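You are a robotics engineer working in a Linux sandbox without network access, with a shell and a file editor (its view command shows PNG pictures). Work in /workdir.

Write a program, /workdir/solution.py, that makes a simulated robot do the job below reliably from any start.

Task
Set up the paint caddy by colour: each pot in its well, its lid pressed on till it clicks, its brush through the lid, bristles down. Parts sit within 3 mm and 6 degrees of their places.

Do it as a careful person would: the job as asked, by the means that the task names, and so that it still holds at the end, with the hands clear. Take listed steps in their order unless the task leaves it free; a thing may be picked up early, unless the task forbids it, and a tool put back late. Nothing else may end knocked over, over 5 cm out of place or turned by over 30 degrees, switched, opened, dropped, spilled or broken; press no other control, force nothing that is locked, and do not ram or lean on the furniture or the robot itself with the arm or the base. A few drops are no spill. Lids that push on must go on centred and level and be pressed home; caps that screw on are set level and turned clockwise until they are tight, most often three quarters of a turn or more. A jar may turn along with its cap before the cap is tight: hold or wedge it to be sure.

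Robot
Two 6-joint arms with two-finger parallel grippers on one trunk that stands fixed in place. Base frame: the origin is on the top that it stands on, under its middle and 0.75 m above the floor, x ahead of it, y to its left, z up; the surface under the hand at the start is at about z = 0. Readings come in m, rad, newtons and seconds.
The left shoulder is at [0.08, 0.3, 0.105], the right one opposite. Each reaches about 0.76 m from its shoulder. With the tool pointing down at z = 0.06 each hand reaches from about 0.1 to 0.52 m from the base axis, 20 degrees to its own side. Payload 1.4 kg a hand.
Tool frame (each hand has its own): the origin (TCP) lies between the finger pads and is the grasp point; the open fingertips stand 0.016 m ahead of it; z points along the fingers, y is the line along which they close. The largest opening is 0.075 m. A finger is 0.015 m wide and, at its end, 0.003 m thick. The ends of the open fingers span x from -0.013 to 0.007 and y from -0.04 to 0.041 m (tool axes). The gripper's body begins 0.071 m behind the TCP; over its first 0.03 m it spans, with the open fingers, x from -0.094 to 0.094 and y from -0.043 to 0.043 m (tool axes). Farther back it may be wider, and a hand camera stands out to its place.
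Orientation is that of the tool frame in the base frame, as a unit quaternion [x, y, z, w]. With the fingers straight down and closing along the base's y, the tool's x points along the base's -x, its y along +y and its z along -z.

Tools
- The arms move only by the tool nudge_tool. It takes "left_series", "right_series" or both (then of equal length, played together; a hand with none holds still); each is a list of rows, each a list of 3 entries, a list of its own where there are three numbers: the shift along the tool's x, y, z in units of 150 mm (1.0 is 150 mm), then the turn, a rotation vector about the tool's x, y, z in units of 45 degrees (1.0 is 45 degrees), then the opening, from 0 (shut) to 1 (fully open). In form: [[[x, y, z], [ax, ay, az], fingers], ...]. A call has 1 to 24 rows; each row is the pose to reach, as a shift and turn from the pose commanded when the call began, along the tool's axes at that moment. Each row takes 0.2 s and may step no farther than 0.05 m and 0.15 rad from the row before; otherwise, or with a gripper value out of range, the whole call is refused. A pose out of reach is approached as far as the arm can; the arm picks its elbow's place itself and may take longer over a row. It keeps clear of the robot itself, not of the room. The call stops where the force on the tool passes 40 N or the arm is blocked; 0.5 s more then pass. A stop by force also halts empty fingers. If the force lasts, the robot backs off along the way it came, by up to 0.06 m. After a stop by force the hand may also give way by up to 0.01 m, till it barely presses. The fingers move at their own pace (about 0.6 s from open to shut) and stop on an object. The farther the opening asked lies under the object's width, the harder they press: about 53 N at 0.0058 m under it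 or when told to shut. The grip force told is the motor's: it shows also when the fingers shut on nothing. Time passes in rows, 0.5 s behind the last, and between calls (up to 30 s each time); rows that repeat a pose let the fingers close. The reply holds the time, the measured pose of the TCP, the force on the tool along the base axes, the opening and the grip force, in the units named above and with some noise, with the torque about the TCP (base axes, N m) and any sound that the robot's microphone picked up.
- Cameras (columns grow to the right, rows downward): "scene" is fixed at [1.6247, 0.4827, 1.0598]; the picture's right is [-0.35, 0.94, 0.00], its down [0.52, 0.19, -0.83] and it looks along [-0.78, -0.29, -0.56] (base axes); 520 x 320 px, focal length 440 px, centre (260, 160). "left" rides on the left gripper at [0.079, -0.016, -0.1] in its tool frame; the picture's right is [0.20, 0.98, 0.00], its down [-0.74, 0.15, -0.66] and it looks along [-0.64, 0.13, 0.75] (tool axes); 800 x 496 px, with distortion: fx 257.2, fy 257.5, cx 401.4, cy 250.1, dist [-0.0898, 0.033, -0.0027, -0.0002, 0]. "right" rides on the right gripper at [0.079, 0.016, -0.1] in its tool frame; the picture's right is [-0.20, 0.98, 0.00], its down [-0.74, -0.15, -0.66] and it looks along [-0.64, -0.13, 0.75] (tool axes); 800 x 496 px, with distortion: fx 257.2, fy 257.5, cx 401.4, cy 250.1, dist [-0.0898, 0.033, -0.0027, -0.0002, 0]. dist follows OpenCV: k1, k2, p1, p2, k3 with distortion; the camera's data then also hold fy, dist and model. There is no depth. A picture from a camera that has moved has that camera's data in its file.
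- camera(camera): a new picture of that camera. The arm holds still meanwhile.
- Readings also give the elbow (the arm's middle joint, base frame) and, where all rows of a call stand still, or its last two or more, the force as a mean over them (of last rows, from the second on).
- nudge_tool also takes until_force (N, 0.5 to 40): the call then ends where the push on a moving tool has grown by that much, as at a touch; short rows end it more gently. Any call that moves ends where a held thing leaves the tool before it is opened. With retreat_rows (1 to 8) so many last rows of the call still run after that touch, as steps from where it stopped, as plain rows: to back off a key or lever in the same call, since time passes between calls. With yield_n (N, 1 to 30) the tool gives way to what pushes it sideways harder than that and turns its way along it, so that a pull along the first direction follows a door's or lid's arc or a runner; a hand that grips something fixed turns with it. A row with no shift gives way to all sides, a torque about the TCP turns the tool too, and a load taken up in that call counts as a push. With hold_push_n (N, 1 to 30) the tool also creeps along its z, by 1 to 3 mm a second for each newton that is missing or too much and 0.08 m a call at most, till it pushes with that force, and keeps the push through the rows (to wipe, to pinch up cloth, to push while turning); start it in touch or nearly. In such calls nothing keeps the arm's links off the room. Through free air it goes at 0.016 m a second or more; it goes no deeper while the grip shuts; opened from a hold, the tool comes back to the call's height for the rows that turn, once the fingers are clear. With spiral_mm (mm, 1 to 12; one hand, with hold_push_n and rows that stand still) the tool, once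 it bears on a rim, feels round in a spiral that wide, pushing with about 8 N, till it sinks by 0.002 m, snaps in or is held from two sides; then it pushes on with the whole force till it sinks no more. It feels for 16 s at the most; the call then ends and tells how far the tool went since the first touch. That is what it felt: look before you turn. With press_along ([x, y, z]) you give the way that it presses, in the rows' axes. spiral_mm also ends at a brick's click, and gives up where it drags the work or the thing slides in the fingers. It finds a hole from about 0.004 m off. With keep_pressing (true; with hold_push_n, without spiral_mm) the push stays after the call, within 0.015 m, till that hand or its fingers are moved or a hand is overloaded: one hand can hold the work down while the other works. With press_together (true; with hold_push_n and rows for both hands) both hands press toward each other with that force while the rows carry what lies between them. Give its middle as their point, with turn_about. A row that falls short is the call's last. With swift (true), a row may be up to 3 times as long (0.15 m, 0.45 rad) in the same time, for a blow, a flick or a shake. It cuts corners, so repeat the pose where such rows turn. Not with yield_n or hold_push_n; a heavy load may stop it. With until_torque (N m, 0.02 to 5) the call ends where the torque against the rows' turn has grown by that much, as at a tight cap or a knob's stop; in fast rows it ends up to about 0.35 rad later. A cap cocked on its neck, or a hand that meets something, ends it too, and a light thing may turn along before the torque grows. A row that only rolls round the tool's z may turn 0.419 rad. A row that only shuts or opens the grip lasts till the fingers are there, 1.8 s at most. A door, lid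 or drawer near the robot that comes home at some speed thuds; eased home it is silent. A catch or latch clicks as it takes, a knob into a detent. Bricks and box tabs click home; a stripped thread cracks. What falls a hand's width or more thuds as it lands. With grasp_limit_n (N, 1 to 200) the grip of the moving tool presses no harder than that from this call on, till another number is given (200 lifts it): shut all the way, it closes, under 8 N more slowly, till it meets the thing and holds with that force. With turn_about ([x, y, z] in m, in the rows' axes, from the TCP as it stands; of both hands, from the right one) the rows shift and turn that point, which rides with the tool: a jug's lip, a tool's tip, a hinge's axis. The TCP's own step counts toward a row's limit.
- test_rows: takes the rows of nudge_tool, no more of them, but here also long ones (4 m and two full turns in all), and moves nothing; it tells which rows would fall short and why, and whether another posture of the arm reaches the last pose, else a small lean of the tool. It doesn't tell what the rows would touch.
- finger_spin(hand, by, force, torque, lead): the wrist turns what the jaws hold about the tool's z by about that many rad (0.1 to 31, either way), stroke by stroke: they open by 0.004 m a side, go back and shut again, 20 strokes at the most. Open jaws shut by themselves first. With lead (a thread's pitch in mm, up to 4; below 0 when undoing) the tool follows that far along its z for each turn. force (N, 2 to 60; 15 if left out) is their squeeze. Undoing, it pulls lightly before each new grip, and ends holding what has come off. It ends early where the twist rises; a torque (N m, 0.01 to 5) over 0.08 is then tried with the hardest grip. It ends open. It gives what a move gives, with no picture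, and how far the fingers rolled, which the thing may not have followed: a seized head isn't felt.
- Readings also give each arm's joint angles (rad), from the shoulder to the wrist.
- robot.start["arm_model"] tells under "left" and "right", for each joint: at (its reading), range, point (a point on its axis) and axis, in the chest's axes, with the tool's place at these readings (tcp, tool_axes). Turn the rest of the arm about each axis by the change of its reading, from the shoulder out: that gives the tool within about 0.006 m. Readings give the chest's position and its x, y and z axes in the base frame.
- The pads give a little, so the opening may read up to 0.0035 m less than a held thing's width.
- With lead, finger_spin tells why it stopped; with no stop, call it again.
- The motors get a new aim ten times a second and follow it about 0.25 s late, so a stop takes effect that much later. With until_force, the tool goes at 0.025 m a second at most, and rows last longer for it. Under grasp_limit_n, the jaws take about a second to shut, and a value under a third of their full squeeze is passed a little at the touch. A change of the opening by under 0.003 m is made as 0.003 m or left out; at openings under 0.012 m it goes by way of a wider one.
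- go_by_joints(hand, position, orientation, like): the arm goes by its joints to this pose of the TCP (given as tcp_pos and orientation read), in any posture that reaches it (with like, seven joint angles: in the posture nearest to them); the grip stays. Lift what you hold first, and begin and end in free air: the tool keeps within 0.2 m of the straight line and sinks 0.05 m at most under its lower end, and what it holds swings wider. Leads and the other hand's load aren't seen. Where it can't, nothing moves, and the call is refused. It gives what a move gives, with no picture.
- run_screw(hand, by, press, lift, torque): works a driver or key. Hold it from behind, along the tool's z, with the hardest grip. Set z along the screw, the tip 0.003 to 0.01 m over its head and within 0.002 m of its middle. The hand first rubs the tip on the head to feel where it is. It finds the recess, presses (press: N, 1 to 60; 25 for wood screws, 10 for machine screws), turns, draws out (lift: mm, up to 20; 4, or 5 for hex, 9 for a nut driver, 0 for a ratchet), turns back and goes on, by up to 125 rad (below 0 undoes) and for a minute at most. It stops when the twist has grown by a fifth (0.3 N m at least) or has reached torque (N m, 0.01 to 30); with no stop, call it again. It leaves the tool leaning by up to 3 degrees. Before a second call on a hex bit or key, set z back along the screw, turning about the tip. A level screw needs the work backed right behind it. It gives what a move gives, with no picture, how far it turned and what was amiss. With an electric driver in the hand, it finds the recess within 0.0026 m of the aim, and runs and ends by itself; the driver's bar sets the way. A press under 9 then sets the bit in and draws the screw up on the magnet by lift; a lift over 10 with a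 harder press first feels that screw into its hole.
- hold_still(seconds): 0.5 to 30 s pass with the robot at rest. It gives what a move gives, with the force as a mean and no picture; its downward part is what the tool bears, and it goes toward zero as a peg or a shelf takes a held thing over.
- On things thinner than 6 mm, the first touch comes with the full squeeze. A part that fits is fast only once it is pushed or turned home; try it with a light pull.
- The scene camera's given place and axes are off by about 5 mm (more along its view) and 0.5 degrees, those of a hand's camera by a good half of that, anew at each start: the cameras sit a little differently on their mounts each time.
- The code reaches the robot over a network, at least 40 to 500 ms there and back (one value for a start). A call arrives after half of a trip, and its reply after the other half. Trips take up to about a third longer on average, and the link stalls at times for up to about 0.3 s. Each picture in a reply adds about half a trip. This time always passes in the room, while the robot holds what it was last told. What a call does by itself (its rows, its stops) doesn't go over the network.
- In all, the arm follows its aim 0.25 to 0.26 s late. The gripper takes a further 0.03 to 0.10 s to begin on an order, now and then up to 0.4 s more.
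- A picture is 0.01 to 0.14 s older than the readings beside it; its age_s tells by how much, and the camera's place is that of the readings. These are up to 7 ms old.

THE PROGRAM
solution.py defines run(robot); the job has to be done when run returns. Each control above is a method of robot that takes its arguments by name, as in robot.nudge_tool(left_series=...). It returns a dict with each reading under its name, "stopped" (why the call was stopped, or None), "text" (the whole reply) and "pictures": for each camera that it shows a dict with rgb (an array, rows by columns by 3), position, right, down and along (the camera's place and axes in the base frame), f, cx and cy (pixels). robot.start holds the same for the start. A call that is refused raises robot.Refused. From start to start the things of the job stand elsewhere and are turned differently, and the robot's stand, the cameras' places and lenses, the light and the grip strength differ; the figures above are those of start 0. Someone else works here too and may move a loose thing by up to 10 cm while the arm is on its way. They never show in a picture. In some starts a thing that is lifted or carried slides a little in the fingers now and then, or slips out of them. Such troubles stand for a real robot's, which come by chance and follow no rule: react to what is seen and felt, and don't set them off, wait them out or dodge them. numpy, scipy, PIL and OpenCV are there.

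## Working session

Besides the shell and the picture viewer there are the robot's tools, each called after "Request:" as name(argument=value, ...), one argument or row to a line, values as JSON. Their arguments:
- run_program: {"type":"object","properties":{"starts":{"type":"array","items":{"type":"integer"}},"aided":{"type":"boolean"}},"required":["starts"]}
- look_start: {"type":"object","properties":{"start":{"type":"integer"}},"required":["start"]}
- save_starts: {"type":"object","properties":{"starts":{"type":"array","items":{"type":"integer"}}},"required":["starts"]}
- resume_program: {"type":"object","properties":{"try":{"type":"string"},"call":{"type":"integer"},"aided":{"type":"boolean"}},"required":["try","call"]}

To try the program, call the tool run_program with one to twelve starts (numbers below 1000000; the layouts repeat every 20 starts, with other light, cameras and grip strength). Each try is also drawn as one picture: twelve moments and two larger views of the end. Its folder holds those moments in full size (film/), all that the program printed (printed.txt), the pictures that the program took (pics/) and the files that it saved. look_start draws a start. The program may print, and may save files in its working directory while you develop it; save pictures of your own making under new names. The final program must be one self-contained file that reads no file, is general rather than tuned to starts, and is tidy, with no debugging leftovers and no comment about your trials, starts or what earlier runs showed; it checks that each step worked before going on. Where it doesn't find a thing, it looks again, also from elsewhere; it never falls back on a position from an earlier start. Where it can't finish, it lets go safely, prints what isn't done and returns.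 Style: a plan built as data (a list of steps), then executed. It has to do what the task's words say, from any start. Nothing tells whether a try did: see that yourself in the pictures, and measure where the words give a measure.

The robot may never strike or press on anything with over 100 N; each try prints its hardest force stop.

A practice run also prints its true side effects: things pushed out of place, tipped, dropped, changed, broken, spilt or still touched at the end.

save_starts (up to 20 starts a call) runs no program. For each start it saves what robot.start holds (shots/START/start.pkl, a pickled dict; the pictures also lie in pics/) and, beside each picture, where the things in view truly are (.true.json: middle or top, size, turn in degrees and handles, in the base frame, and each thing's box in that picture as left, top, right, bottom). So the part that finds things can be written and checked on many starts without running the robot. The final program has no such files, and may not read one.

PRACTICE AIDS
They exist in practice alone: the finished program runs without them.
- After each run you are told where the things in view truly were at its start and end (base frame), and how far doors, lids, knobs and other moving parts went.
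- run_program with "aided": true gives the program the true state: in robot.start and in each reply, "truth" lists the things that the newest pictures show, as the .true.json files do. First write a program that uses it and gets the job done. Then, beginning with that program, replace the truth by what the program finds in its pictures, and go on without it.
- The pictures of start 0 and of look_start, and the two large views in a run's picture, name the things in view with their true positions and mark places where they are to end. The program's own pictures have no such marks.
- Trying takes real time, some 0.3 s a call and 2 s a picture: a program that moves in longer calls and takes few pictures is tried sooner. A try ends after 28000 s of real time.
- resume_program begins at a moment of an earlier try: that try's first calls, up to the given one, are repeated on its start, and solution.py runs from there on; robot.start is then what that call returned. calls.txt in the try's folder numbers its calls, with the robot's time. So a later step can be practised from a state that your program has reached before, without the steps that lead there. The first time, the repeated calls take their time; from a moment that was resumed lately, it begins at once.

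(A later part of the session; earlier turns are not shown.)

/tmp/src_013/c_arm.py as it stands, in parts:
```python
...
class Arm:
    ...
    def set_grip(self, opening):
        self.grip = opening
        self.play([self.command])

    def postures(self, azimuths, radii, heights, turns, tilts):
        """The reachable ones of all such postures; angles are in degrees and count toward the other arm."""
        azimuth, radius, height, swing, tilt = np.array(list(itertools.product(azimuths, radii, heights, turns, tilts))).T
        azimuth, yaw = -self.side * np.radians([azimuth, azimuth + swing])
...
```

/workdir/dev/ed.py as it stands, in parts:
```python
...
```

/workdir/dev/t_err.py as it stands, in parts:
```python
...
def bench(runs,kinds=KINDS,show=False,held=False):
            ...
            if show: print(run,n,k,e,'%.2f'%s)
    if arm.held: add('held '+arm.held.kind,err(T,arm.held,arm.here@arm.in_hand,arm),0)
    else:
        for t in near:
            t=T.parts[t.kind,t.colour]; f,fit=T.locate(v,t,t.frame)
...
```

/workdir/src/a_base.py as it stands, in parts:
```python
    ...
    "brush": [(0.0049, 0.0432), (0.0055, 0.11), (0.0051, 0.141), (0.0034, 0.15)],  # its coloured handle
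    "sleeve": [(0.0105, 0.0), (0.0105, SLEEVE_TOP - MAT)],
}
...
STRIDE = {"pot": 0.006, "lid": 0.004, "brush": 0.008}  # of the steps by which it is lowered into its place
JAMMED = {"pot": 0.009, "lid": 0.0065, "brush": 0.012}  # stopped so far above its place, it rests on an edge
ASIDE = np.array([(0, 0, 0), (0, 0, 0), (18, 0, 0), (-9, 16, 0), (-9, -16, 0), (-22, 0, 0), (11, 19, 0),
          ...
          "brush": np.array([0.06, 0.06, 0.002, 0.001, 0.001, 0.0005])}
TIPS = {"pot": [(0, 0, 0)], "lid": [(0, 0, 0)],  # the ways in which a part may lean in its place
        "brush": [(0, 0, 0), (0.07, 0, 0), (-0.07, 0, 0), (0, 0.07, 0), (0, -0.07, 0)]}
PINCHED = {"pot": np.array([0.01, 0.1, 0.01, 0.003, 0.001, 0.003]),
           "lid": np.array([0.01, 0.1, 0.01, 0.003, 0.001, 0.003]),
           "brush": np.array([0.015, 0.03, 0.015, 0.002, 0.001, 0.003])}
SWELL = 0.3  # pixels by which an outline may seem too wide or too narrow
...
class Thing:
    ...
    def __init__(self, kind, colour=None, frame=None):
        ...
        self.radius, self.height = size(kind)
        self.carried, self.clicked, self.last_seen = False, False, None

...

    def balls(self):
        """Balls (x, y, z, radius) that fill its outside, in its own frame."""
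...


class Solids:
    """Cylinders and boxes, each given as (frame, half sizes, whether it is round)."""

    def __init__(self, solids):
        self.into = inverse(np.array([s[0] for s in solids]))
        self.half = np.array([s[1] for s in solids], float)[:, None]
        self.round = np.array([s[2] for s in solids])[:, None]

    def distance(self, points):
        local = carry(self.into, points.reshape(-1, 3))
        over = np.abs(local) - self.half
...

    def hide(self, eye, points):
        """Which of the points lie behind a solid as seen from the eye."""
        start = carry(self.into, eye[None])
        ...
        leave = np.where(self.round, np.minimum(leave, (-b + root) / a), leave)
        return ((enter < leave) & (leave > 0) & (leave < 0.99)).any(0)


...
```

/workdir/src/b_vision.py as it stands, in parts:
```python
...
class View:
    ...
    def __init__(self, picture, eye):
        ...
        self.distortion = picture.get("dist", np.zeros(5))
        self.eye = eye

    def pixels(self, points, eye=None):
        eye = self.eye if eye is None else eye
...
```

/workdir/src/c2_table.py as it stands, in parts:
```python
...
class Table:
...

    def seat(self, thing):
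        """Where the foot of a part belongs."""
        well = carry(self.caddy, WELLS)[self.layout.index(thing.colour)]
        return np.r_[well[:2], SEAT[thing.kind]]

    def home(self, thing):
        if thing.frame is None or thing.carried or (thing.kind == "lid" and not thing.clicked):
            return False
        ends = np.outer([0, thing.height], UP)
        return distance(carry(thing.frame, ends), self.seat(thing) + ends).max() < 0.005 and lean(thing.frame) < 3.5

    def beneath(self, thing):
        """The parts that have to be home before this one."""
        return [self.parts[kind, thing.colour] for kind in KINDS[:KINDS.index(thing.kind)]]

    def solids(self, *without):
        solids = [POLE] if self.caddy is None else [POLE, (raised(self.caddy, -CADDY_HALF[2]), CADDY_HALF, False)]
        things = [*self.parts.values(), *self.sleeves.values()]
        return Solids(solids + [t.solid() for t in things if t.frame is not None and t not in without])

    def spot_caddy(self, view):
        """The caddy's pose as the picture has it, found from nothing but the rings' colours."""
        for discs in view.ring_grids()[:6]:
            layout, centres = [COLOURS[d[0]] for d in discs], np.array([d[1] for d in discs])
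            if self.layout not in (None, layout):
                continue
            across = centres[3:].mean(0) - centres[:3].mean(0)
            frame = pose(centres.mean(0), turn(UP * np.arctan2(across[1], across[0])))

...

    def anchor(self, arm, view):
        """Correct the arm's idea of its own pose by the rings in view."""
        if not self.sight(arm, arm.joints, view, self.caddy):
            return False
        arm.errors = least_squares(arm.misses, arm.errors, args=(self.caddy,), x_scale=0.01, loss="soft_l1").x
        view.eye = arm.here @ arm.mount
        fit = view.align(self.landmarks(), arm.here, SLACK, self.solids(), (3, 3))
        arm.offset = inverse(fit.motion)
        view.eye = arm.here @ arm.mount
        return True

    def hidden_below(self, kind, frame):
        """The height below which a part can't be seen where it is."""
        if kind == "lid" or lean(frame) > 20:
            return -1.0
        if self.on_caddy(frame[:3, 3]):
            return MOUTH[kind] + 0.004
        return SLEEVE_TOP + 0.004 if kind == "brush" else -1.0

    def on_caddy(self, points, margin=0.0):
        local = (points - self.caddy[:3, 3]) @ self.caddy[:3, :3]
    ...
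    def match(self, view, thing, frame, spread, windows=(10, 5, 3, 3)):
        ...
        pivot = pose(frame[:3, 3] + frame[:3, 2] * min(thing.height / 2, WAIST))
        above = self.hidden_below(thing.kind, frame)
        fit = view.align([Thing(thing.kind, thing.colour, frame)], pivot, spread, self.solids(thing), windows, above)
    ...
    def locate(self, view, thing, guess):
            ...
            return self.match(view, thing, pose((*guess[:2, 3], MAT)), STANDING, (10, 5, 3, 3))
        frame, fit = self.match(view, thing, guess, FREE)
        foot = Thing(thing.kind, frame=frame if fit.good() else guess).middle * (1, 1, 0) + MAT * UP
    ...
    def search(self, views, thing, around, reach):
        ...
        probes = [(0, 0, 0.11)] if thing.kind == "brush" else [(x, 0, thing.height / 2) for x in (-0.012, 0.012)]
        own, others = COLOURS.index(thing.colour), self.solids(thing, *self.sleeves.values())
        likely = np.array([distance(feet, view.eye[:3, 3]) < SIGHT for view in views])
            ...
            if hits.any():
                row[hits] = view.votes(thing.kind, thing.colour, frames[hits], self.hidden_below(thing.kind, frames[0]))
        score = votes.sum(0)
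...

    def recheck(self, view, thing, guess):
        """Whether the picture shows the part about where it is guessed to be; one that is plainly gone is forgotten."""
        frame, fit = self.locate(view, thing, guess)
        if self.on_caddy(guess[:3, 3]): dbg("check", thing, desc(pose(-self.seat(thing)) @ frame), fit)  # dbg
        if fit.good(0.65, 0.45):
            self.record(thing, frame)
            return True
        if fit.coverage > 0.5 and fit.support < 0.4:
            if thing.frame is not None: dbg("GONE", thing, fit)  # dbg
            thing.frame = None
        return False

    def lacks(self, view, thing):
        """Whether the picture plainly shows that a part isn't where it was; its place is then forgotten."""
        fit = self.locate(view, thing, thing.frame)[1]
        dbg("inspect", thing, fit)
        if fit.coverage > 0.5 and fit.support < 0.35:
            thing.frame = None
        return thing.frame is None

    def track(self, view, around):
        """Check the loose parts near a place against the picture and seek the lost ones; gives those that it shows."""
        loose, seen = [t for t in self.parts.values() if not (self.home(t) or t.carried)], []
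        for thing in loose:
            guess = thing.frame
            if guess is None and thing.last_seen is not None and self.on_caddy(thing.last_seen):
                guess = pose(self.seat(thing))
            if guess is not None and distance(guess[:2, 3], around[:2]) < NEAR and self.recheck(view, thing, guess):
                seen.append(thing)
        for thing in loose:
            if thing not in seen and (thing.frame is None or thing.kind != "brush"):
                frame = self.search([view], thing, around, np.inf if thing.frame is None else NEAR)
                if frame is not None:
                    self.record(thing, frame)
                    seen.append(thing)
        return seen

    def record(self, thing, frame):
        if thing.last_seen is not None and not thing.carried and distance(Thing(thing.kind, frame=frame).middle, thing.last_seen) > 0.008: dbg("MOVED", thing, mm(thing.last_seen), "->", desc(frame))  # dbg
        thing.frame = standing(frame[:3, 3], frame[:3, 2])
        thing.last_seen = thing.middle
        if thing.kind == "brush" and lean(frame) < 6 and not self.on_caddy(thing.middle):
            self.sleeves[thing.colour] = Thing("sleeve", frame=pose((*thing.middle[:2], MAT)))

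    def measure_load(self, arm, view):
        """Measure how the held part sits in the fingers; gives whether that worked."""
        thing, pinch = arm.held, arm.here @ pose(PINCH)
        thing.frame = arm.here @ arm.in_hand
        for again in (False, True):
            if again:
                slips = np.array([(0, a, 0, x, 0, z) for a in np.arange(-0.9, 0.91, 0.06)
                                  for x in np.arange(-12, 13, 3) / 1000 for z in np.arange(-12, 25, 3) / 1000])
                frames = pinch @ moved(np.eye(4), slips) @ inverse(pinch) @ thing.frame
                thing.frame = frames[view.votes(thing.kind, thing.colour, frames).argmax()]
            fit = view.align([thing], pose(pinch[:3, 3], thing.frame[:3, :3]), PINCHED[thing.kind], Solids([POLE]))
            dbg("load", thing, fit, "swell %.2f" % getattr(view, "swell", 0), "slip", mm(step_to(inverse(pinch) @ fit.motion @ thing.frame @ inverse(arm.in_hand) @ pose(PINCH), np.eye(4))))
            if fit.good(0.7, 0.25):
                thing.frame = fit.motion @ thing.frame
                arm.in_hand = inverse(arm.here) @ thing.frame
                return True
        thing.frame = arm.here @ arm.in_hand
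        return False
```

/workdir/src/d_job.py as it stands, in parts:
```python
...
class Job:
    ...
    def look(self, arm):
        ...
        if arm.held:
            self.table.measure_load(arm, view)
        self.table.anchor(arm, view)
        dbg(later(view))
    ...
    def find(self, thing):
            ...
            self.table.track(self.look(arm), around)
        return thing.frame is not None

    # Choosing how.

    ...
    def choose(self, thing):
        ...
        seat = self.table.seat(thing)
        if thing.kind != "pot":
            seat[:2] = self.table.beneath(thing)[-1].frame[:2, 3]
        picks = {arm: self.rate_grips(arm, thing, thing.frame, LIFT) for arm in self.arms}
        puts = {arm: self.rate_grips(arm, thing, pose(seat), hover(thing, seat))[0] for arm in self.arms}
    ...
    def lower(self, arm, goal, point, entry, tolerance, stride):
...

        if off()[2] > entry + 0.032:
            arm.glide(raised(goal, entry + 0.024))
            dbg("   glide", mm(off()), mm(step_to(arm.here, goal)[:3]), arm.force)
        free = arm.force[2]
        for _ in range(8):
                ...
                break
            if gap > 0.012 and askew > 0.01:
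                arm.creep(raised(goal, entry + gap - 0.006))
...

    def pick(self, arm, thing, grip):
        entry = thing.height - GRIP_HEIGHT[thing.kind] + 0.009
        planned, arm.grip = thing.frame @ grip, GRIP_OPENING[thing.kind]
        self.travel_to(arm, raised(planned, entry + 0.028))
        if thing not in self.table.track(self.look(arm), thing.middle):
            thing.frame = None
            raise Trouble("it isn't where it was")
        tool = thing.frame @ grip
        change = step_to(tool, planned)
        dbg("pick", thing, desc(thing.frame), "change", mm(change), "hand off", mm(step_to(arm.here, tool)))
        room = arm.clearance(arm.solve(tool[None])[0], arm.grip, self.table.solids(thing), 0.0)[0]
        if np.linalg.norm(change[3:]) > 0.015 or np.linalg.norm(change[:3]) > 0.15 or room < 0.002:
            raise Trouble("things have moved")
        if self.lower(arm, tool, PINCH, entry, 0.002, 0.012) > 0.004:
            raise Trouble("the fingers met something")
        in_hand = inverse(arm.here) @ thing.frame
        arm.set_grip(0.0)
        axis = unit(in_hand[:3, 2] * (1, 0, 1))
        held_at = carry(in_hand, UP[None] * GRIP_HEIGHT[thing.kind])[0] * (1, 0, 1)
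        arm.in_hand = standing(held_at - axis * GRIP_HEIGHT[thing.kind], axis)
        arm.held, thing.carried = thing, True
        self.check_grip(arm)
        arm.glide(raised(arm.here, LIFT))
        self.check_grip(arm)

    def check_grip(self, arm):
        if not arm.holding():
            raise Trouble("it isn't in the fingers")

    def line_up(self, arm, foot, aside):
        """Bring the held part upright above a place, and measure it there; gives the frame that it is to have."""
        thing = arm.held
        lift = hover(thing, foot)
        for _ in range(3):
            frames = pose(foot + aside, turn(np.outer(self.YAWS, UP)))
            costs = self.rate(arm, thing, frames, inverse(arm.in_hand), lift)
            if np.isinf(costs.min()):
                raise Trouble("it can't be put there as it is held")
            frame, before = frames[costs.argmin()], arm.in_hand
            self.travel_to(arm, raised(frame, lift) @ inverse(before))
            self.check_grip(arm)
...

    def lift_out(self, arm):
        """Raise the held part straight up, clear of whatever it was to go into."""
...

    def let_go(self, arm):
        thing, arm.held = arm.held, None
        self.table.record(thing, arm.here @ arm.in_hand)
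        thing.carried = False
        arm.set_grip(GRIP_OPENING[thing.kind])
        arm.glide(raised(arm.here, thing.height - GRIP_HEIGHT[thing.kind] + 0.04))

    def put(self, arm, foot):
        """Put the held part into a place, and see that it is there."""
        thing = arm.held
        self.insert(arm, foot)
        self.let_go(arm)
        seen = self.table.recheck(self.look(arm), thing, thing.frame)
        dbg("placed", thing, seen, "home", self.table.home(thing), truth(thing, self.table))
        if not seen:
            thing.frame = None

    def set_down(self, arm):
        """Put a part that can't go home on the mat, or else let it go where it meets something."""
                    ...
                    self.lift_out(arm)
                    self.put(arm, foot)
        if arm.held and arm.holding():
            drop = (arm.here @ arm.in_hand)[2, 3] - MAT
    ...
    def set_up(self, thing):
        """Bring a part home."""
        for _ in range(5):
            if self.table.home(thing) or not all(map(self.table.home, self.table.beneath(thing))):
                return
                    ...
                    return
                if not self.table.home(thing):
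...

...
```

```bash
cd /workdir; export OMP_NUM_THREADS=1; cat > dev/t_held4.py <<'EOF'
exec(open('/workdir/dev/t_err.py').read().split("if __name__")[0])
import re
S=pickle.load(open('/tmp/held.pkl','rb')); R={}; logs={}
P0=PINCHED['brush'].copy()
V=dict(loose=P0,pitch=[.015,.004,.015,.002,.001,.003],pitchz=[.015,.004,.015,.003,.001,.0007],z=[.015,.03,.015,.002,.001,.0007],all=[.004,.004,.004,.002,.001,.002])
for run,n in S:
    if not run.startswith(('13','12')): continue
    if run not in logs: logs[run]=pickle.load(open(glob.glob("/workdir/runs/%03d_start%s"%(int(run.split("_")[0]),run.split("_")[1]))[0]+'/log.pkl','rb'))[1]
    log=logs[run]; cams=[i for i,l in enumerate(log) if l[0]=='camera']
    job,arm,v=state(run,n); T=job.table; v.cover_fingers(arm.mount,arm.opening+.002)
    i0,i1=cams[n-1],cams[n]
    g=[i for i in range(i0+1,i1) if log[i][2].get(arm.name+'_finger_gap',0)>.02]
    if not g: continue
    ih=arm.in_hand.copy(); t=arm.held; H={'prior':ih}
    for name,p in V.items():
        PINCHED['brush']=np.array(p); arm.in_hand=ih
        with quiet(): T.measure_load(arm,v)
        H[name]=arm.in_hand
    with quiet(): ok=T.anchor(arm,v)
    arm.note(log[g[0]-1][2]); mid=Thing('brush',frame=arm.here@ih).middle
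    a,b=[min((x for x in log[k][2]['truth'] if 'brush' in x['name']),key=lambda x:distance(np.array(x['centre']),mid)) for k in (g[0]-1,i1)]
    if b['tilt'] or a['tilt']>2: continue
    fw=unit(-arm.here[:3,0]*(1,1,0)); A=np.array([fw,np.cross(UP,fw)*(1 if arm.name=='right' else -1)])[:,:2]
    true=(np.array(a['centre'])-b['centre'])[:2]/.075; M=to_true(T)
    for k,h in H.items():
        f=M@arm.here@h
        R.setdefault(k,[]).append(mm(np.r_[A@(true-f[:2,2]),A@(b['centre'][:2]-f[:2,3]),a['foot_top_z'][0]-f[2,3]]))
for k,a in R.items():
    a=np.array(a); m=np.median(a,0); print('%-7s'%k,len(a),'lean, foot: median',m,'sd',a.std(0),'mad',1.48*np.median(abs(a-m),0))
EOF
python3 dev/t_held4.py
```

```text
prior   56 lean, foot: median [ 1.5  3.9 -1.1 -0.9  1.2] sd [20.4  7.5  1.9  1.2  1.1] mad [8.6 8.  1.6 1.3 0.8]
loose   56 lean, foot: median [-8.7  5.6  0.2 -1.   0.8] sd [19.5  7.6  1.5  1.   1.1] mad [7.2 5.7 1.2 1.3 1.1]
pitch   56 lean, foot: median [ 1.2  4.  -0.7 -0.9  1.3] sd [20.3  7.7  1.7  1.   1.1] mad [8.7 6.2 1.3 1.1 1. ]
pitchz  56 lean, foot: median [ 1.2  4.2 -0.3 -0.9  1.1] sd [20.3  7.6  1.6  1.   1.1] mad [8.6 6.3 1.3 1.1 0.9]
z       56 lean, foot: median [-6.5  5.5 -0.1 -0.9  1.1] sd [19.9  7.5  1.7  1.   1.1] mad [6.6 5.7 1.4 1.1 0.9]
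all     56 lean, foot: median [ 1.1  3.9 -0.5 -0.9  1.2] sd [20.4  7.3  1.6  1.   1.1] mad [8.7 6.9 1.2 1.2 1. ]
```

```bash
cd /workdir; export OMP_NUM_THREADS=1; python3 - <<'EOF'
import pickle,numpy as np
np.set_printoptions(precision=3,suppress=True,linewidth=200)
st,log=pickle.load(open('runs/013_start35/log.pkl','rb'))
print(st['arm_model']['right']['range'])
for k in range(217,226):
    n,kw,r=log[k-1]
    print(k,n,r['time'],np.array(r['right_joint angles']),r['right_finger_gap'],r['right_ft_force'],len(kw.get('right_series',[])), kw.get('right_series',[0])[-1])
print(log[222][2]['text'][:700])
EOF
grep -h "REPLY" runs/01[023]*/printed.txt | grep -v "heard: snap'\]" | cut -c1-260
```

```text
[[-2.58309, 3.01942], [-1.53589, 2.05949], [0.0, 0.0], [0.03491, 3.05433], [-1.53589, 1.53589], [0.03491, 3.10669], [-2.05949, 2.05949]]
217 nudge_tool 342.4 [ 0.353  0.185  0.     1.794  0.667  1.538 -0.031] 0.0551 [2.7, -0.1, 1.8] 1 [[0.01161050545218941, -0.0017950960374061669, 0.006092053828142818], [0.00019565530133111036, 0.006260343101297302, 0.001124104652255674], 0.0]
218 nudge_tool 344.9 [ 0.351  0.192  0.     1.812  0.648  1.541 -0.035] 0.0547 [0.2, -0.3, 10.9] 9 [[0.27773469967584863, -0.013099132304488966, 0.1747364973256128], [0.01099612423074772, 0.19212492082028895, 0.015918707817120178], 0.0]
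219 nudge_tool 346.4 [ 0.353  0.195  0.     1.822  0.628  1.538 -0.035] 0.0547 [-2.2, -0.7, 19.4] 4 [[0.11582662731620896, -0.010832951132258758, 0.09834892869597592], [0.0037170767715938332, 0.070436308600868, -0.0020857192805300547], 0.0]
220 nudge_tool 347.8 [ 0.351  0.204  0.     1.836  0.62   1.538 -0.033] 0.0547 [-3.2, -1.7, 24.5] 4 [[0.10086041517022415, 0.0073862894588383465, 0.08715423518427866], [-0.0030178590578367934, 0.06673271394607327, 0.0017606753007513136], 0.0]
221 nudge_tool 349.3 [ 0.353  0.202  0.     1.847  0.606  1.534 -0.03 ] 0.0547 [-3.1, -2.3, 31.1] 4 [[0.09871635447152527, -0.0037857395567649408, 0.07891323502510461], [-0.001659831168851843, 0.06184547647748597, 0.0018442846165575497], 0.0]
222 nudge_tool 353.2 [ 0.349  0.182  0.     1.84   0.602  1.525 -0.024] 0.0547 [-0.8, -1.5, 7.5] 16 [[-0.4578407892296318, 0.01350589573405799, -0.4020777664409715], [-0.006916194514357089, -0.36337253820533705, -0.00468092865466777], 0.0]
223 nudge_tool 354.6 [ 0.347  0.178  0.     1.838  0.604  1.525 -0.024] 0.0745 [-0.5, 0.0, 0.3] 1 [[0.0, 3.7007434154171886e-16, 0.0], [0.0, 0.0, 0.0], 1.0]
224 go_by_joints 355.5 [ 0.347  0.178  0.     1.838  0.611  1.525 -0.024] 0.0745 [-1.1, -1.0, -0.9] 0 0
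225 nudge_tool 357.2 [ 0.344  0.168  0.     1.676  0.792  1.524 -0.024] 0.0745 [-3.4, -0.7, -1.8] 4 [[-0.14563835234956302, 0.008248923673413271, -0.2698761723196236], [-0.0012712318871587784, 0.007823178899243463, 0.0009486774231120251], 1.0]
time: 354.6
left_tcp_pos: [0.3147, 0.4217, 0.2081]
left_orientation: [-0.196, 0.961, 0.031, 0.195]
left_ft_force: [0.5, 0.3, -0.2]
left_mean force: [0.81, 0.39, 0.5]
left_torque: [0.01, -0.03, -0.02]
left_finger_gap: 0.0706
left_grasp_force: 0.0
left_joint angles: [-0.461, -0.11, 0.0, 1.602, 1.255, 1.531, -0.051]
left_elbow: [0.0519, 0.296, 0.3671]
right_tcp_pos: [0.4292, -0.1591, 0.083]
right_orientation: [-0.184, 0.948, 0.063, 0.251]
right_ft_force: [-0.5, 0.0, 0.3]
right_mean force: [0.34, 0.15, 0.75]
right_torque: [-0.01, 0.01, 0.0]
right_finger_gap: 0.0745
right_grasp_force: 0.0
right_joint angles: [0.347, 0.178, 0.0, 1.838, 0.604, 1.525, -0.024]
right_elbow: [0.123, -0.277, 0.3649]
rig
[238 p38 373s] REPLY nudge_tool stopped in row 6 (right hand): the held thing left the tool; the commanded pose is now the measured one ['stopped in row 6 (right hand): the held thing left the tool; the commanded pose is now the measured one']
[360 p50 537s] REPLY nudge_tool None ["left hand out of reach, approached as far as the arm can: row 4 (row 4: the arm would meet the robot's body; short by 0.004 m and 0.017 rad)"]
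[1268 p171 1682s] REPLY nudge_tool stopped in row 6 (left hand): the held thing left the tool; the commanded pose is now the measured one ['stopped in row 6 (left hand): the held thing left the tool; the commanded pose is now the measured one']
[1380 p187 1819s] REPLY nudge_tool None ["left hand out of reach, approached as far as the arm can: row 1 (row 1: the arm would meet the robot's body; short by 0.005 m and 0.017 rad)"]
[2039 p289 2670s] REPLY nudge_tool None ["left hand out of reach, approached as far as the arm can: row 2 (row 2: the arm would meet the robot's body; short by 0.004 m and 0.07 rad)"]
[2042 p289 2673s] REPLY nudge_tool None ["left hand out of reach, approached as far as the arm can: row 1 (row 1: the arm would meet the robot's body; short by 0.011 m and 0.017 rad)"]
[2043 p289 2673s] REPLY nudge_tool None ["left hand out of reach, approached as far as the arm can: row 1 (row 1: the arm would meet the robot's body; short by 0.013 m and 0.0 rad)"]
[223 p34 355s] REPLY nudge_tool None ["right hand out of reach, approached as far as the arm can: row 1 (row 1: the arm can't take that pose from this posture; short by 0.0 m and 0.052 rad)"]
[314 p44 489s] REPLY nudge_tool stopped in row 6 (right hand): the held thing left the tool; the commanded pose is now the measured one ['stopped in row 6 (right hand): the held thing left the tool; the commanded pose is now the measured one']
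```

```bash
cd /workdir; cp -r src /tmp/src_013b; cat > /tmp/e1.py <<'EOF'
exec(open('/workdir/dev/ed.py').read())
# ---- base
sub(A,'''    "sleeve": [''','''    "stub": [(0.0051, 0.0575), (0.0055, 0.11), (0.0051, 0.141), (0.0034, 0.15)],  # what shows of it in a sleeve
    "sleeve": [''')
sub(A,'''JAMMED = {''','''PAUSE = {"pot": 0.0, "lid": 0.0, "brush": 0.022}  # so far above its place it is aimed once more
JAMMED = {''')
cut(A,'TIPS = {','PINCHED =','''LEANS = np.array(list(itertools.product(np.linspace(-0.36, 0.36, 19), np.linspace(-0.36, 0.36, 19), [0])))
''')
sub(A,'"brush": np.array([0.015, 0.03, 0.015, 0.002, 0.001, 0.003])}','"brush": np.array([0.01, 0.005, 0.01, 0.0012, 0.001, 0.0025])}')
cut(A,'        self.carried, self.clicked','    def balls(self):','''        self.sure = False  # whether a picture has shown it at its frame
        self.clicked, self.last_seen, self.placings = False, None, 0

    def __str__(self):
        return f"{self.colour} {self.kind}"

    @property
    def middle(self):
        return self.frame[:3, 3] + self.frame[:3, 2] * self.height / 2

    def forget(self):
        self.frame, self.sure = None, False

    def solid(self):
        return pose(self.middle, self.frame[:3, :3]), (self.radius, self.radius, max(self.height / 2, 0.001)), True

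''')
sub(A,'''    """Cylinders and boxes, each given as (frame, half sizes, whether it is round)."""

    def __init__(self, solids):
''','''    """Cylinders and boxes, each given as (frame, half sizes, whether it is round).

    Those that are alike have the colour of what is looked for, so that they hide it even from behind.
    """

    def __init__(self, solids, alike=()):
        self.alike = np.array([False] * len(solids) + [True] * len(alike))[:, None]
        solids = [*solids, *alike]
''')
sub(A,'"""Which of the points lie behind a solid as seen from the eye."""','"""Which of the points a solid hides from the eye."""')
sub(A,'(leave > 0) & (leave < 0.99)).any(0)','(leave > 0) & ((leave < 0.99) | self.alike)).any(0)')
# ---- vision
sub(B,'''        self.eye = eye

    def pixels''','''        self.eye, self.anchored = eye, False

    def pixels''')
# ---- arm
sub(C,'''        self.grip = opening
        self.play([self.command])
''','''        self.grip = opening
        try:
            self.play([self.command])
        except Trouble:
            self.play([self.command])  # from where it has stopped
''')
# ---- table
cut(T,'    def seat(self, thing):','    def spot_caddy','''    def seat(self, thing):
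        """Where the foot of a part belongs: between the middles of its well and of the part beneath."""
        middles = [carry(self.caddy, WELLS)[self.layout.index(thing.colour)]]
        middles += [t.middle for t in self.beneath(thing)[-1:] if self.home(t)]
        return np.r_[np.mean(middles, axis=0)[:2], SEAT[thing.kind]]

    def home(self, thing):
        if not thing.sure or (thing.kind == "lid" and not thing.clicked):
            return False
        ends = np.outer([0, thing.height], UP)
        tolerance = 0.0032 if thing.kind == "brush" and thing.placings < 3 else 0.005
        return distance(carry(thing.frame, ends), self.seat(thing) + ends).max() < tolerance and lean(thing.frame) < 3.5

    def beneath(self, thing):
        """The parts that have to be home before this one."""
        return [self.parts[kind, thing.colour] for kind in KINDS[:KINDS.index(thing.kind)]]

    def solids(self, thing=None, sleeves=True):
        """All that may be in the way of handling or seeing a part."""
        if self.caddy is None:
            return Solids([POLE])
        others = [t for t in self.parts.values() if t.frame is not None and t is not thing]
        alike = [t for t in others + self.rings(self.caddy) if thing and t.colour == thing.colour]
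        others = [t for t in others if t not in alike] + list(self.sleeves.values()) * sleeves
        fixed = [POLE, (raised(self.caddy, -CADDY_HALF[2]), CADDY_HALF, False)]
        return Solids(fixed + [t.solid() for t in others], [t.solid() for t in alike])

''')
cut(T,'    def anchor(self','    def on_caddy','''    def anchor(self, arm, view):
        """Correct the arm's idea of its own pose by the rings and lids in view."""
        view.anchored = self.sight(arm, arm.joints, view, self.caddy)
        if view.anchored:
            arm.errors = least_squares(arm.misses, arm.errors, args=(self.caddy,), x_scale=0.01, loss="soft_l1").x
            view.eye = arm.here @ arm.mount
            arm.offset = inverse(view.align(self.landmarks(), arm.here, SLACK, self.solids(), (3, 3)).motion)
            view.eye = arm.here @ arm.mount

    def showing(self, kind, frame):
        """The shape that a part shows where it is, and the height below which it can't be seen."""
        if kind == "lid" or lean(frame) > 30:
            return kind, -1.0
        if self.on_caddy(frame[:3, 3]):
            return kind, MOUTH[kind] + 0.004
        return "stub" if kind == "brush" else kind, -1.0

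''')
cut(T,'        above = self.hidden_below(thing.kind, frame)','        frame, fit = self.match(view, thing, guess, FREE)','''        shape, above = self.showing(thing.kind, frame)
        fit = view.align([Thing(shape, thing.colour, frame)], pivot, spread, self.solids(thing), windows, above)
        return fit.motion @ frame, fit

    def votes(self, view, thing, frames):
        shape, above = self.showing(thing.kind, frames[0])
        return view.votes(shape, thing.colour, frames, above)

    def locate(self, view, thing, guess):
        """Like match, but a part is taken to be in its place or upright on the mat unless it plainly isn't."""
        seat = self.seat(thing)
        if thing.kind == "brush" and lean(guess) < 30:
            if not self.on_caddy(guess[:3, 3]):
                return self.match(view, thing, pose((*guess[:2, 3], MAT)), STANDING)
            leaning = pose(seat + UP * WAIST) @ pose(rotation=turn(LEANS)) @ pose(-UP * WAIST)
            frames = [pose(seat), *leaning[self.votes(view, thing, leaning).argsort()[-3:]]]
            matches = [self.match(view, thing, frame, SEATED["brush"], (6, 4, 3, 3)) for frame in frames]
            return max(matches, key=lambda match: match[1].matched)
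        if thing.clicked or distance(guess[:3, 3], seat) < 0.01:
            return self.match(view, thing, pose(seat), SEATED[thing.kind], (6, 4, 3, 3))
''')
sub(T,'self.solids(thing, *self.sleeves.values())','self.solids(thing, sleeves=False)')
sub(T,'view.votes(thing.kind, thing.colour, frames[hits], self.hidden_below(thing.kind, frames[0]))','self.votes(view, thing, frames[hits])')
cut(T,'    def recheck(self','    def record(self','''    def recheck(self, view, thing, guess):
        """Whether the picture shows the part about where it is guessed to be; one that is plainly gone is forgotten."""
        if self.on_caddy(guess[:3, 3]) and not view.anchored:
            return False
        frame, fit = self.locate(view, thing, guess)
        if self.on_caddy(guess[:3, 3]): dbg("check", thing, desc(pose(-self.seat(thing)) @ frame), fit)  # dbg
        if fit.good(0.65, 0.4):
            self.record(thing, frame)
            return True
        if fit.coverage > 0.5 and fit.support < 0.4 and not thing.clicked:
            if thing.frame is not None: dbg("GONE", thing, fit)  # dbg
            thing.forget()
        return False

    def verify(self, view, thing):
        """Whether a part is still home, as far as the picture can tell."""
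        if view.anchored and self.home(thing):
            frame, fit = self.locate(view, thing, thing.frame)
            dbg("verify", thing, desc(pose(-self.seat(thing)) @ frame), fit)
            if fit.coverage > 0.5 and fit.support < 0.35:
                thing.forget()
            elif fit.good() and lean(frame) > 3.5:
                self.record(thing, frame)
        return self.home(thing)

    def track(self, view, around):
        """Check the loose parts near a place against the picture and seek the lost ones; gives those that it shows."""
        loose, seen = [t for t in self.parts.values() if not self.home(t)], []
        for thing in loose:
            guess = thing.frame
            if guess is None and thing.last_seen is not None and self.on_caddy(thing.last_seen):
                guess = pose(self.seat(thing))
            if guess is not None and distance(guess[:2, 3], around[:2]) < NEAR and self.recheck(view, thing, guess):
                seen.append(thing)
        for thing in loose:
            if thing not in seen and not thing.clicked and not (thing.sure and thing.kind == "brush"):
                frame = self.search([view], thing, around, NEAR if thing.sure else np.inf)
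                if frame is not None:
                    self.record(thing, frame)
                    seen.append(thing)
        return seen

''')
sub(T,'    def record(self, thing, frame):','    def record(self, thing, frame, sure=True):')
sub(T,'and not thing.carried and distance(Thing','and sure and distance(Thing')
sub(T,'''        thing.last_seen = thing.middle
        if thing.kind == "brush" and lean(frame) < 6''','''        thing.last_seen, thing.sure = thing.middle, sure
        if sure and thing.kind == "brush" and lean(frame) < 6''')
cut(T,'    def measure_load(self',None,'''    def measure_load(self, arm, view):
        """Measure how the held part sits in the fingers; gives whether that worked."""
        def match(frame):
            windows = (20, 10, 5, 3, 3) if thing.kind == "brush" else (10, 5, 3, 3)
            fit = view.align([Thing(thing.kind, thing.colour, frame)], pose(pinch[:3, 3], frame[:3, :3]),
                             PINCHED[thing.kind], self.solids(thing), windows)
            dbg("load", thing, fit, "swell %.2f" % getattr(view, "swell", 0), "slip", mm(step_to(inverse(pinch) @ fit.motion @ frame @ inverse(arm.in_hand) @ pose(PINCH), np.eye(4))))
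            return fit.motion @ frame, fit

        thing, pinch = arm.held, arm.here @ pose(PINCH)
        frame, fit = match(arm.here @ arm.in_hand)
        if not fit.good(0.75, 0.25):
            slips = np.array([(0, a, 0, x, 0, z) for a in np.arange(-0.9, 0.91, 0.06)
                              for x in np.arange(-12, 13, 3) / 1000 for z in np.arange(-12, 25, 3) / 1000])
            frames = pinch @ moved(np.eye(4), slips) @ pose(-PINCH) @ arm.in_hand
            slid, check = match(frames[view.votes(thing.kind, thing.colour, frames).argmax()])
            if check.good(0.6, 0.25) and check.matched > 1.3 * fit.matched:
                frame, fit = slid, check
        if not fit.good(0.5, 0.25):
            return False
        thing.frame, arm.in_hand = frame, inverse(arm.here) @ frame
        return True
''')
# ---- job
sub(J,'''            self.table.measure_load(arm, view)
        self.table.anchor''','''            arm.held.frame = arm.here @ arm.in_hand
        self.table.anchor''')
sub(J,'''            if thing.frame is not None:
                break
            dbg("find"''','''            if thing.sure:
                break
            dbg("find"''')
sub(J,'''        return thing.frame is not None

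    # Choosing''','''        return thing.sure

    # Choosing''')
sub(J,'''        if thing.kind != "pot":
            seat[:2] = self.table.beneath(thing)[-1].frame[:2, 3]
''','')
sub(J,'''        if off()[2] > entry + 0.032:
            arm.glide(raised(goal, entry + 0.024))
            dbg("   glide", mm(off()), mm(step_to(arm.here, goal)[:3]), arm.force)
''','')
sub(J,'if gap > 0.012 and askew > 0.01:','if gap > 0.012 and askew > 0.008:')
cut(J,'    def pick(self','    def lift_out','''    def pick(self, arm, thing, grip):
        """Grip a part and lift it, unless it is seen to be home after all."""
        entry = thing.height - GRIP_HEIGHT[thing.kind] + 0.009
        planned, arm.grip = thing.frame @ grip, GRIP_OPENING[thing.kind]
        self.travel_to(arm, raised(planned, entry + 0.028))
        if thing not in self.table.track(self.look(arm), thing.middle):
            thing.sure = False
            raise Trouble("it isn't seen where it was")
        if self.table.home(thing):
            return
        tool = thing.frame @ grip
        change = step_to(tool, planned)
        dbg("pick", thing, desc(thing.frame), "change", mm(change), "hand off", mm(step_to(arm.here, tool)))
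        room = arm.clearance(arm.solve(tool[None])[0], arm.grip, self.table.solids(thing), 0.0)[0]
        if np.linalg.norm(change[3:]) > 0.015 or np.linalg.norm(change[:3]) > 0.15 or room < 0.002:
            raise Trouble("things have moved")
        if self.lower(arm, tool, PINCH, entry, 0.002, 0.012) > 0.004:
            raise Trouble("the fingers met something")
        in_hand = inverse(arm.here) @ thing.frame
        axis = unit(in_hand[:3, 2] * (1, 0, 1))
        held_at = carry(in_hand, UP[None] * GRIP_HEIGHT[thing.kind])[0] * (1, 0, 1)
        arm.in_hand = standing(held_at - axis * GRIP_HEIGHT[thing.kind], axis)
        arm.held, thing.sure = thing, False
        arm.set_grip(0.0)
        self.check_grip(arm)
        if thing.kind == "brush" and self.table.on_caddy(thing.middle):
            self.draw_out(arm)
        else:
            arm.glide(raised(arm.here, LIFT))
        self.check_grip(arm)

    def draw_out(self, arm):
        """Draw the held brush out of its lid, along its own axis."""
        start, point = arm.here @ arm.in_hand, arm.in_hand[:3, 3]
        for _ in range(14):
            drawn = carry(arm.here, point[None])[0] - start[:3, 3]
            if drawn[2] < LIFT - 0.005:
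                astray = drawn - start[:3, 2] * drawn[2] / start[2, 2]
                arm.creep(pose(STRIDE["brush"] * start[:3, 2]) @ arm.here, point, -astray[:2])
                dbg("   draw", mm(drawn), mm(astray), arm.force)

    def check_grip(self, arm):
        if not arm.holding():
            raise Trouble("it isn't in the fingers")

    def line_up(self, arm, foot):
        """Bring the held part upright above a place, and measure it there; gives the tool's pose for putting it down."""
        thing, table = arm.held, self.table
        lift = hover(thing, foot)
        for _ in range(3):
            frames = pose(foot, turn(np.outer(self.YAWS, UP)))
            costs = self.rate(arm, thing, frames, inverse(arm.in_hand), lift)
            if np.isinf(costs.min()):
                raise Trouble("it can't be put there as it is held")
            frame, before = frames[costs.argmin()], arm.in_hand
            self.travel_to(arm, raised(frame, lift) @ inverse(before))
            self.check_grip(arm)
            view = self.look(arm)
            measured = table.measure_load(arm, view)
            if thing.kind == "lid" and foot[2] > MAT and not table.verify(view, table.beneath(thing)[0]):
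                raise Trouble("its pot isn't in the well")
            change = step_to(arm.in_hand, before)
            if measured and np.linalg.norm(change[:3]) < 0.1 and np.linalg.norm(change[3:]) < 0.012:
                break
        dbg("hover", thing, desc(pose(-foot) @ arm.here @ arm.in_hand), truth(thing, self.table))
        return frame @ inverse(arm.in_hand)

    def insert(self, arm, foot):
        """Lower the held part into a place, trying again beside it where it meets an edge."""
        thing, clicks = arm.held, arm.clicks
        entry, pause, stride = mouth(thing, foot) - foot[2], PAUSE[thing.kind], STRIDE[thing.kind]
        for aside in ASIDE[:2] if foot[2] <= MAT and thing.kind != "brush" else ASIDE:
            tool, point = self.line_up(arm, foot + aside), arm.in_hand[:3, 3]
            arm.glide(raised(tool, entry + 0.024))
            self.look(arm)
            dbg("near", thing, desc(pose(-foot) @ arm.here @ arm.in_hand), truth(thing, self.table))
            left = pause + self.lower(arm, raised(tool, pause), point, entry - pause, 0.0006, stride)
            if pause and left < pause + 0.004:
                self.look(arm)
                dbg("pause", thing, desc(pose(-foot) @ arm.here @ arm.in_hand), truth(thing, self.table))
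                left = self.lower(arm, pose(-aside) @ tool, point, 0.0, 0.0006, stride)
            dbg("left %.1f" % mm(left), thing, "BLOCKED" * int(left >= JAMMED[thing.kind]))
            self.check_grip(arm)
            if left < JAMMED[thing.kind] and (thing.kind != "lid" or foot[2] <= MAT or self.press_on(arm, clicks)):
                return
            self.lift_out(arm)
        raise Trouble("it doesn't go in")

''')
cut(J,'    def let_go(self','    def set_down','''    def let_go(self, arm):
        thing, arm.held = arm.held, None
        self.table.record(thing, arm.here @ arm.in_hand, sure=False)
        arm.set_grip(GRIP_OPENING[thing.kind])
        arm.glide(raised(arm.here, thing.height - GRIP_HEIGHT[thing.kind] + 0.04))

    def put(self, arm, foot):
        """Put the held part into a place, and see that it is there."""
        thing = arm.held
        self.insert(arm, foot)
        thing.placings += 1
        self.let_go(arm)
        self.table.recheck(self.look(arm), thing, thing.frame)
        dbg("placed", thing, thing.sure, "home", self.table.home(thing), truth(thing, self.table))

''')
sub(J,'''                self.table.record(thing, arm.here @ arm.in_hand)
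                thing.frame, thing.carried = None, False
''','''                self.table.record(thing, arm.here @ arm.in_hand, sure=False)
                thing.forget()
''')
sub(J,'''        for _ in range(5):
            if self.table.home(thing) or''','''        for _ in range(6):
            if self.table.home(thing) or''')
sub(J,'                if not self.table.home(thing):\n','                if not (self.table.home(thing) or thing.clicked):\n')
sub(J,'''                    self.put(arm, foot)
                    dbg(checkpoint(self))''','''                    if arm.held:
                        self.put(arm, foot)
                    dbg(checkpoint(self))''')
cut(J,'        """Look the caddy over, and forget','    def plan(self)','''        """Look the caddy over, to see that all is still in its place."""
        arm, joints = self.lookout([self.working], carry(self.table.caddy, WELLS))
        self.travel(arm, joints)
        view = self.look(arm)
        for colour in COLOURS:
            pot, lid, brush = (self.table.parts[kind, colour] for kind in KINDS)
            self.table.verify(view, brush if lid.clicked else pot)

''')
EOF
python3 /tmp/e1.py; grep -n "carried\|hidden_below\|lacks\|TIPS\|frame = None" src/*
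```

```text
(no output)
```

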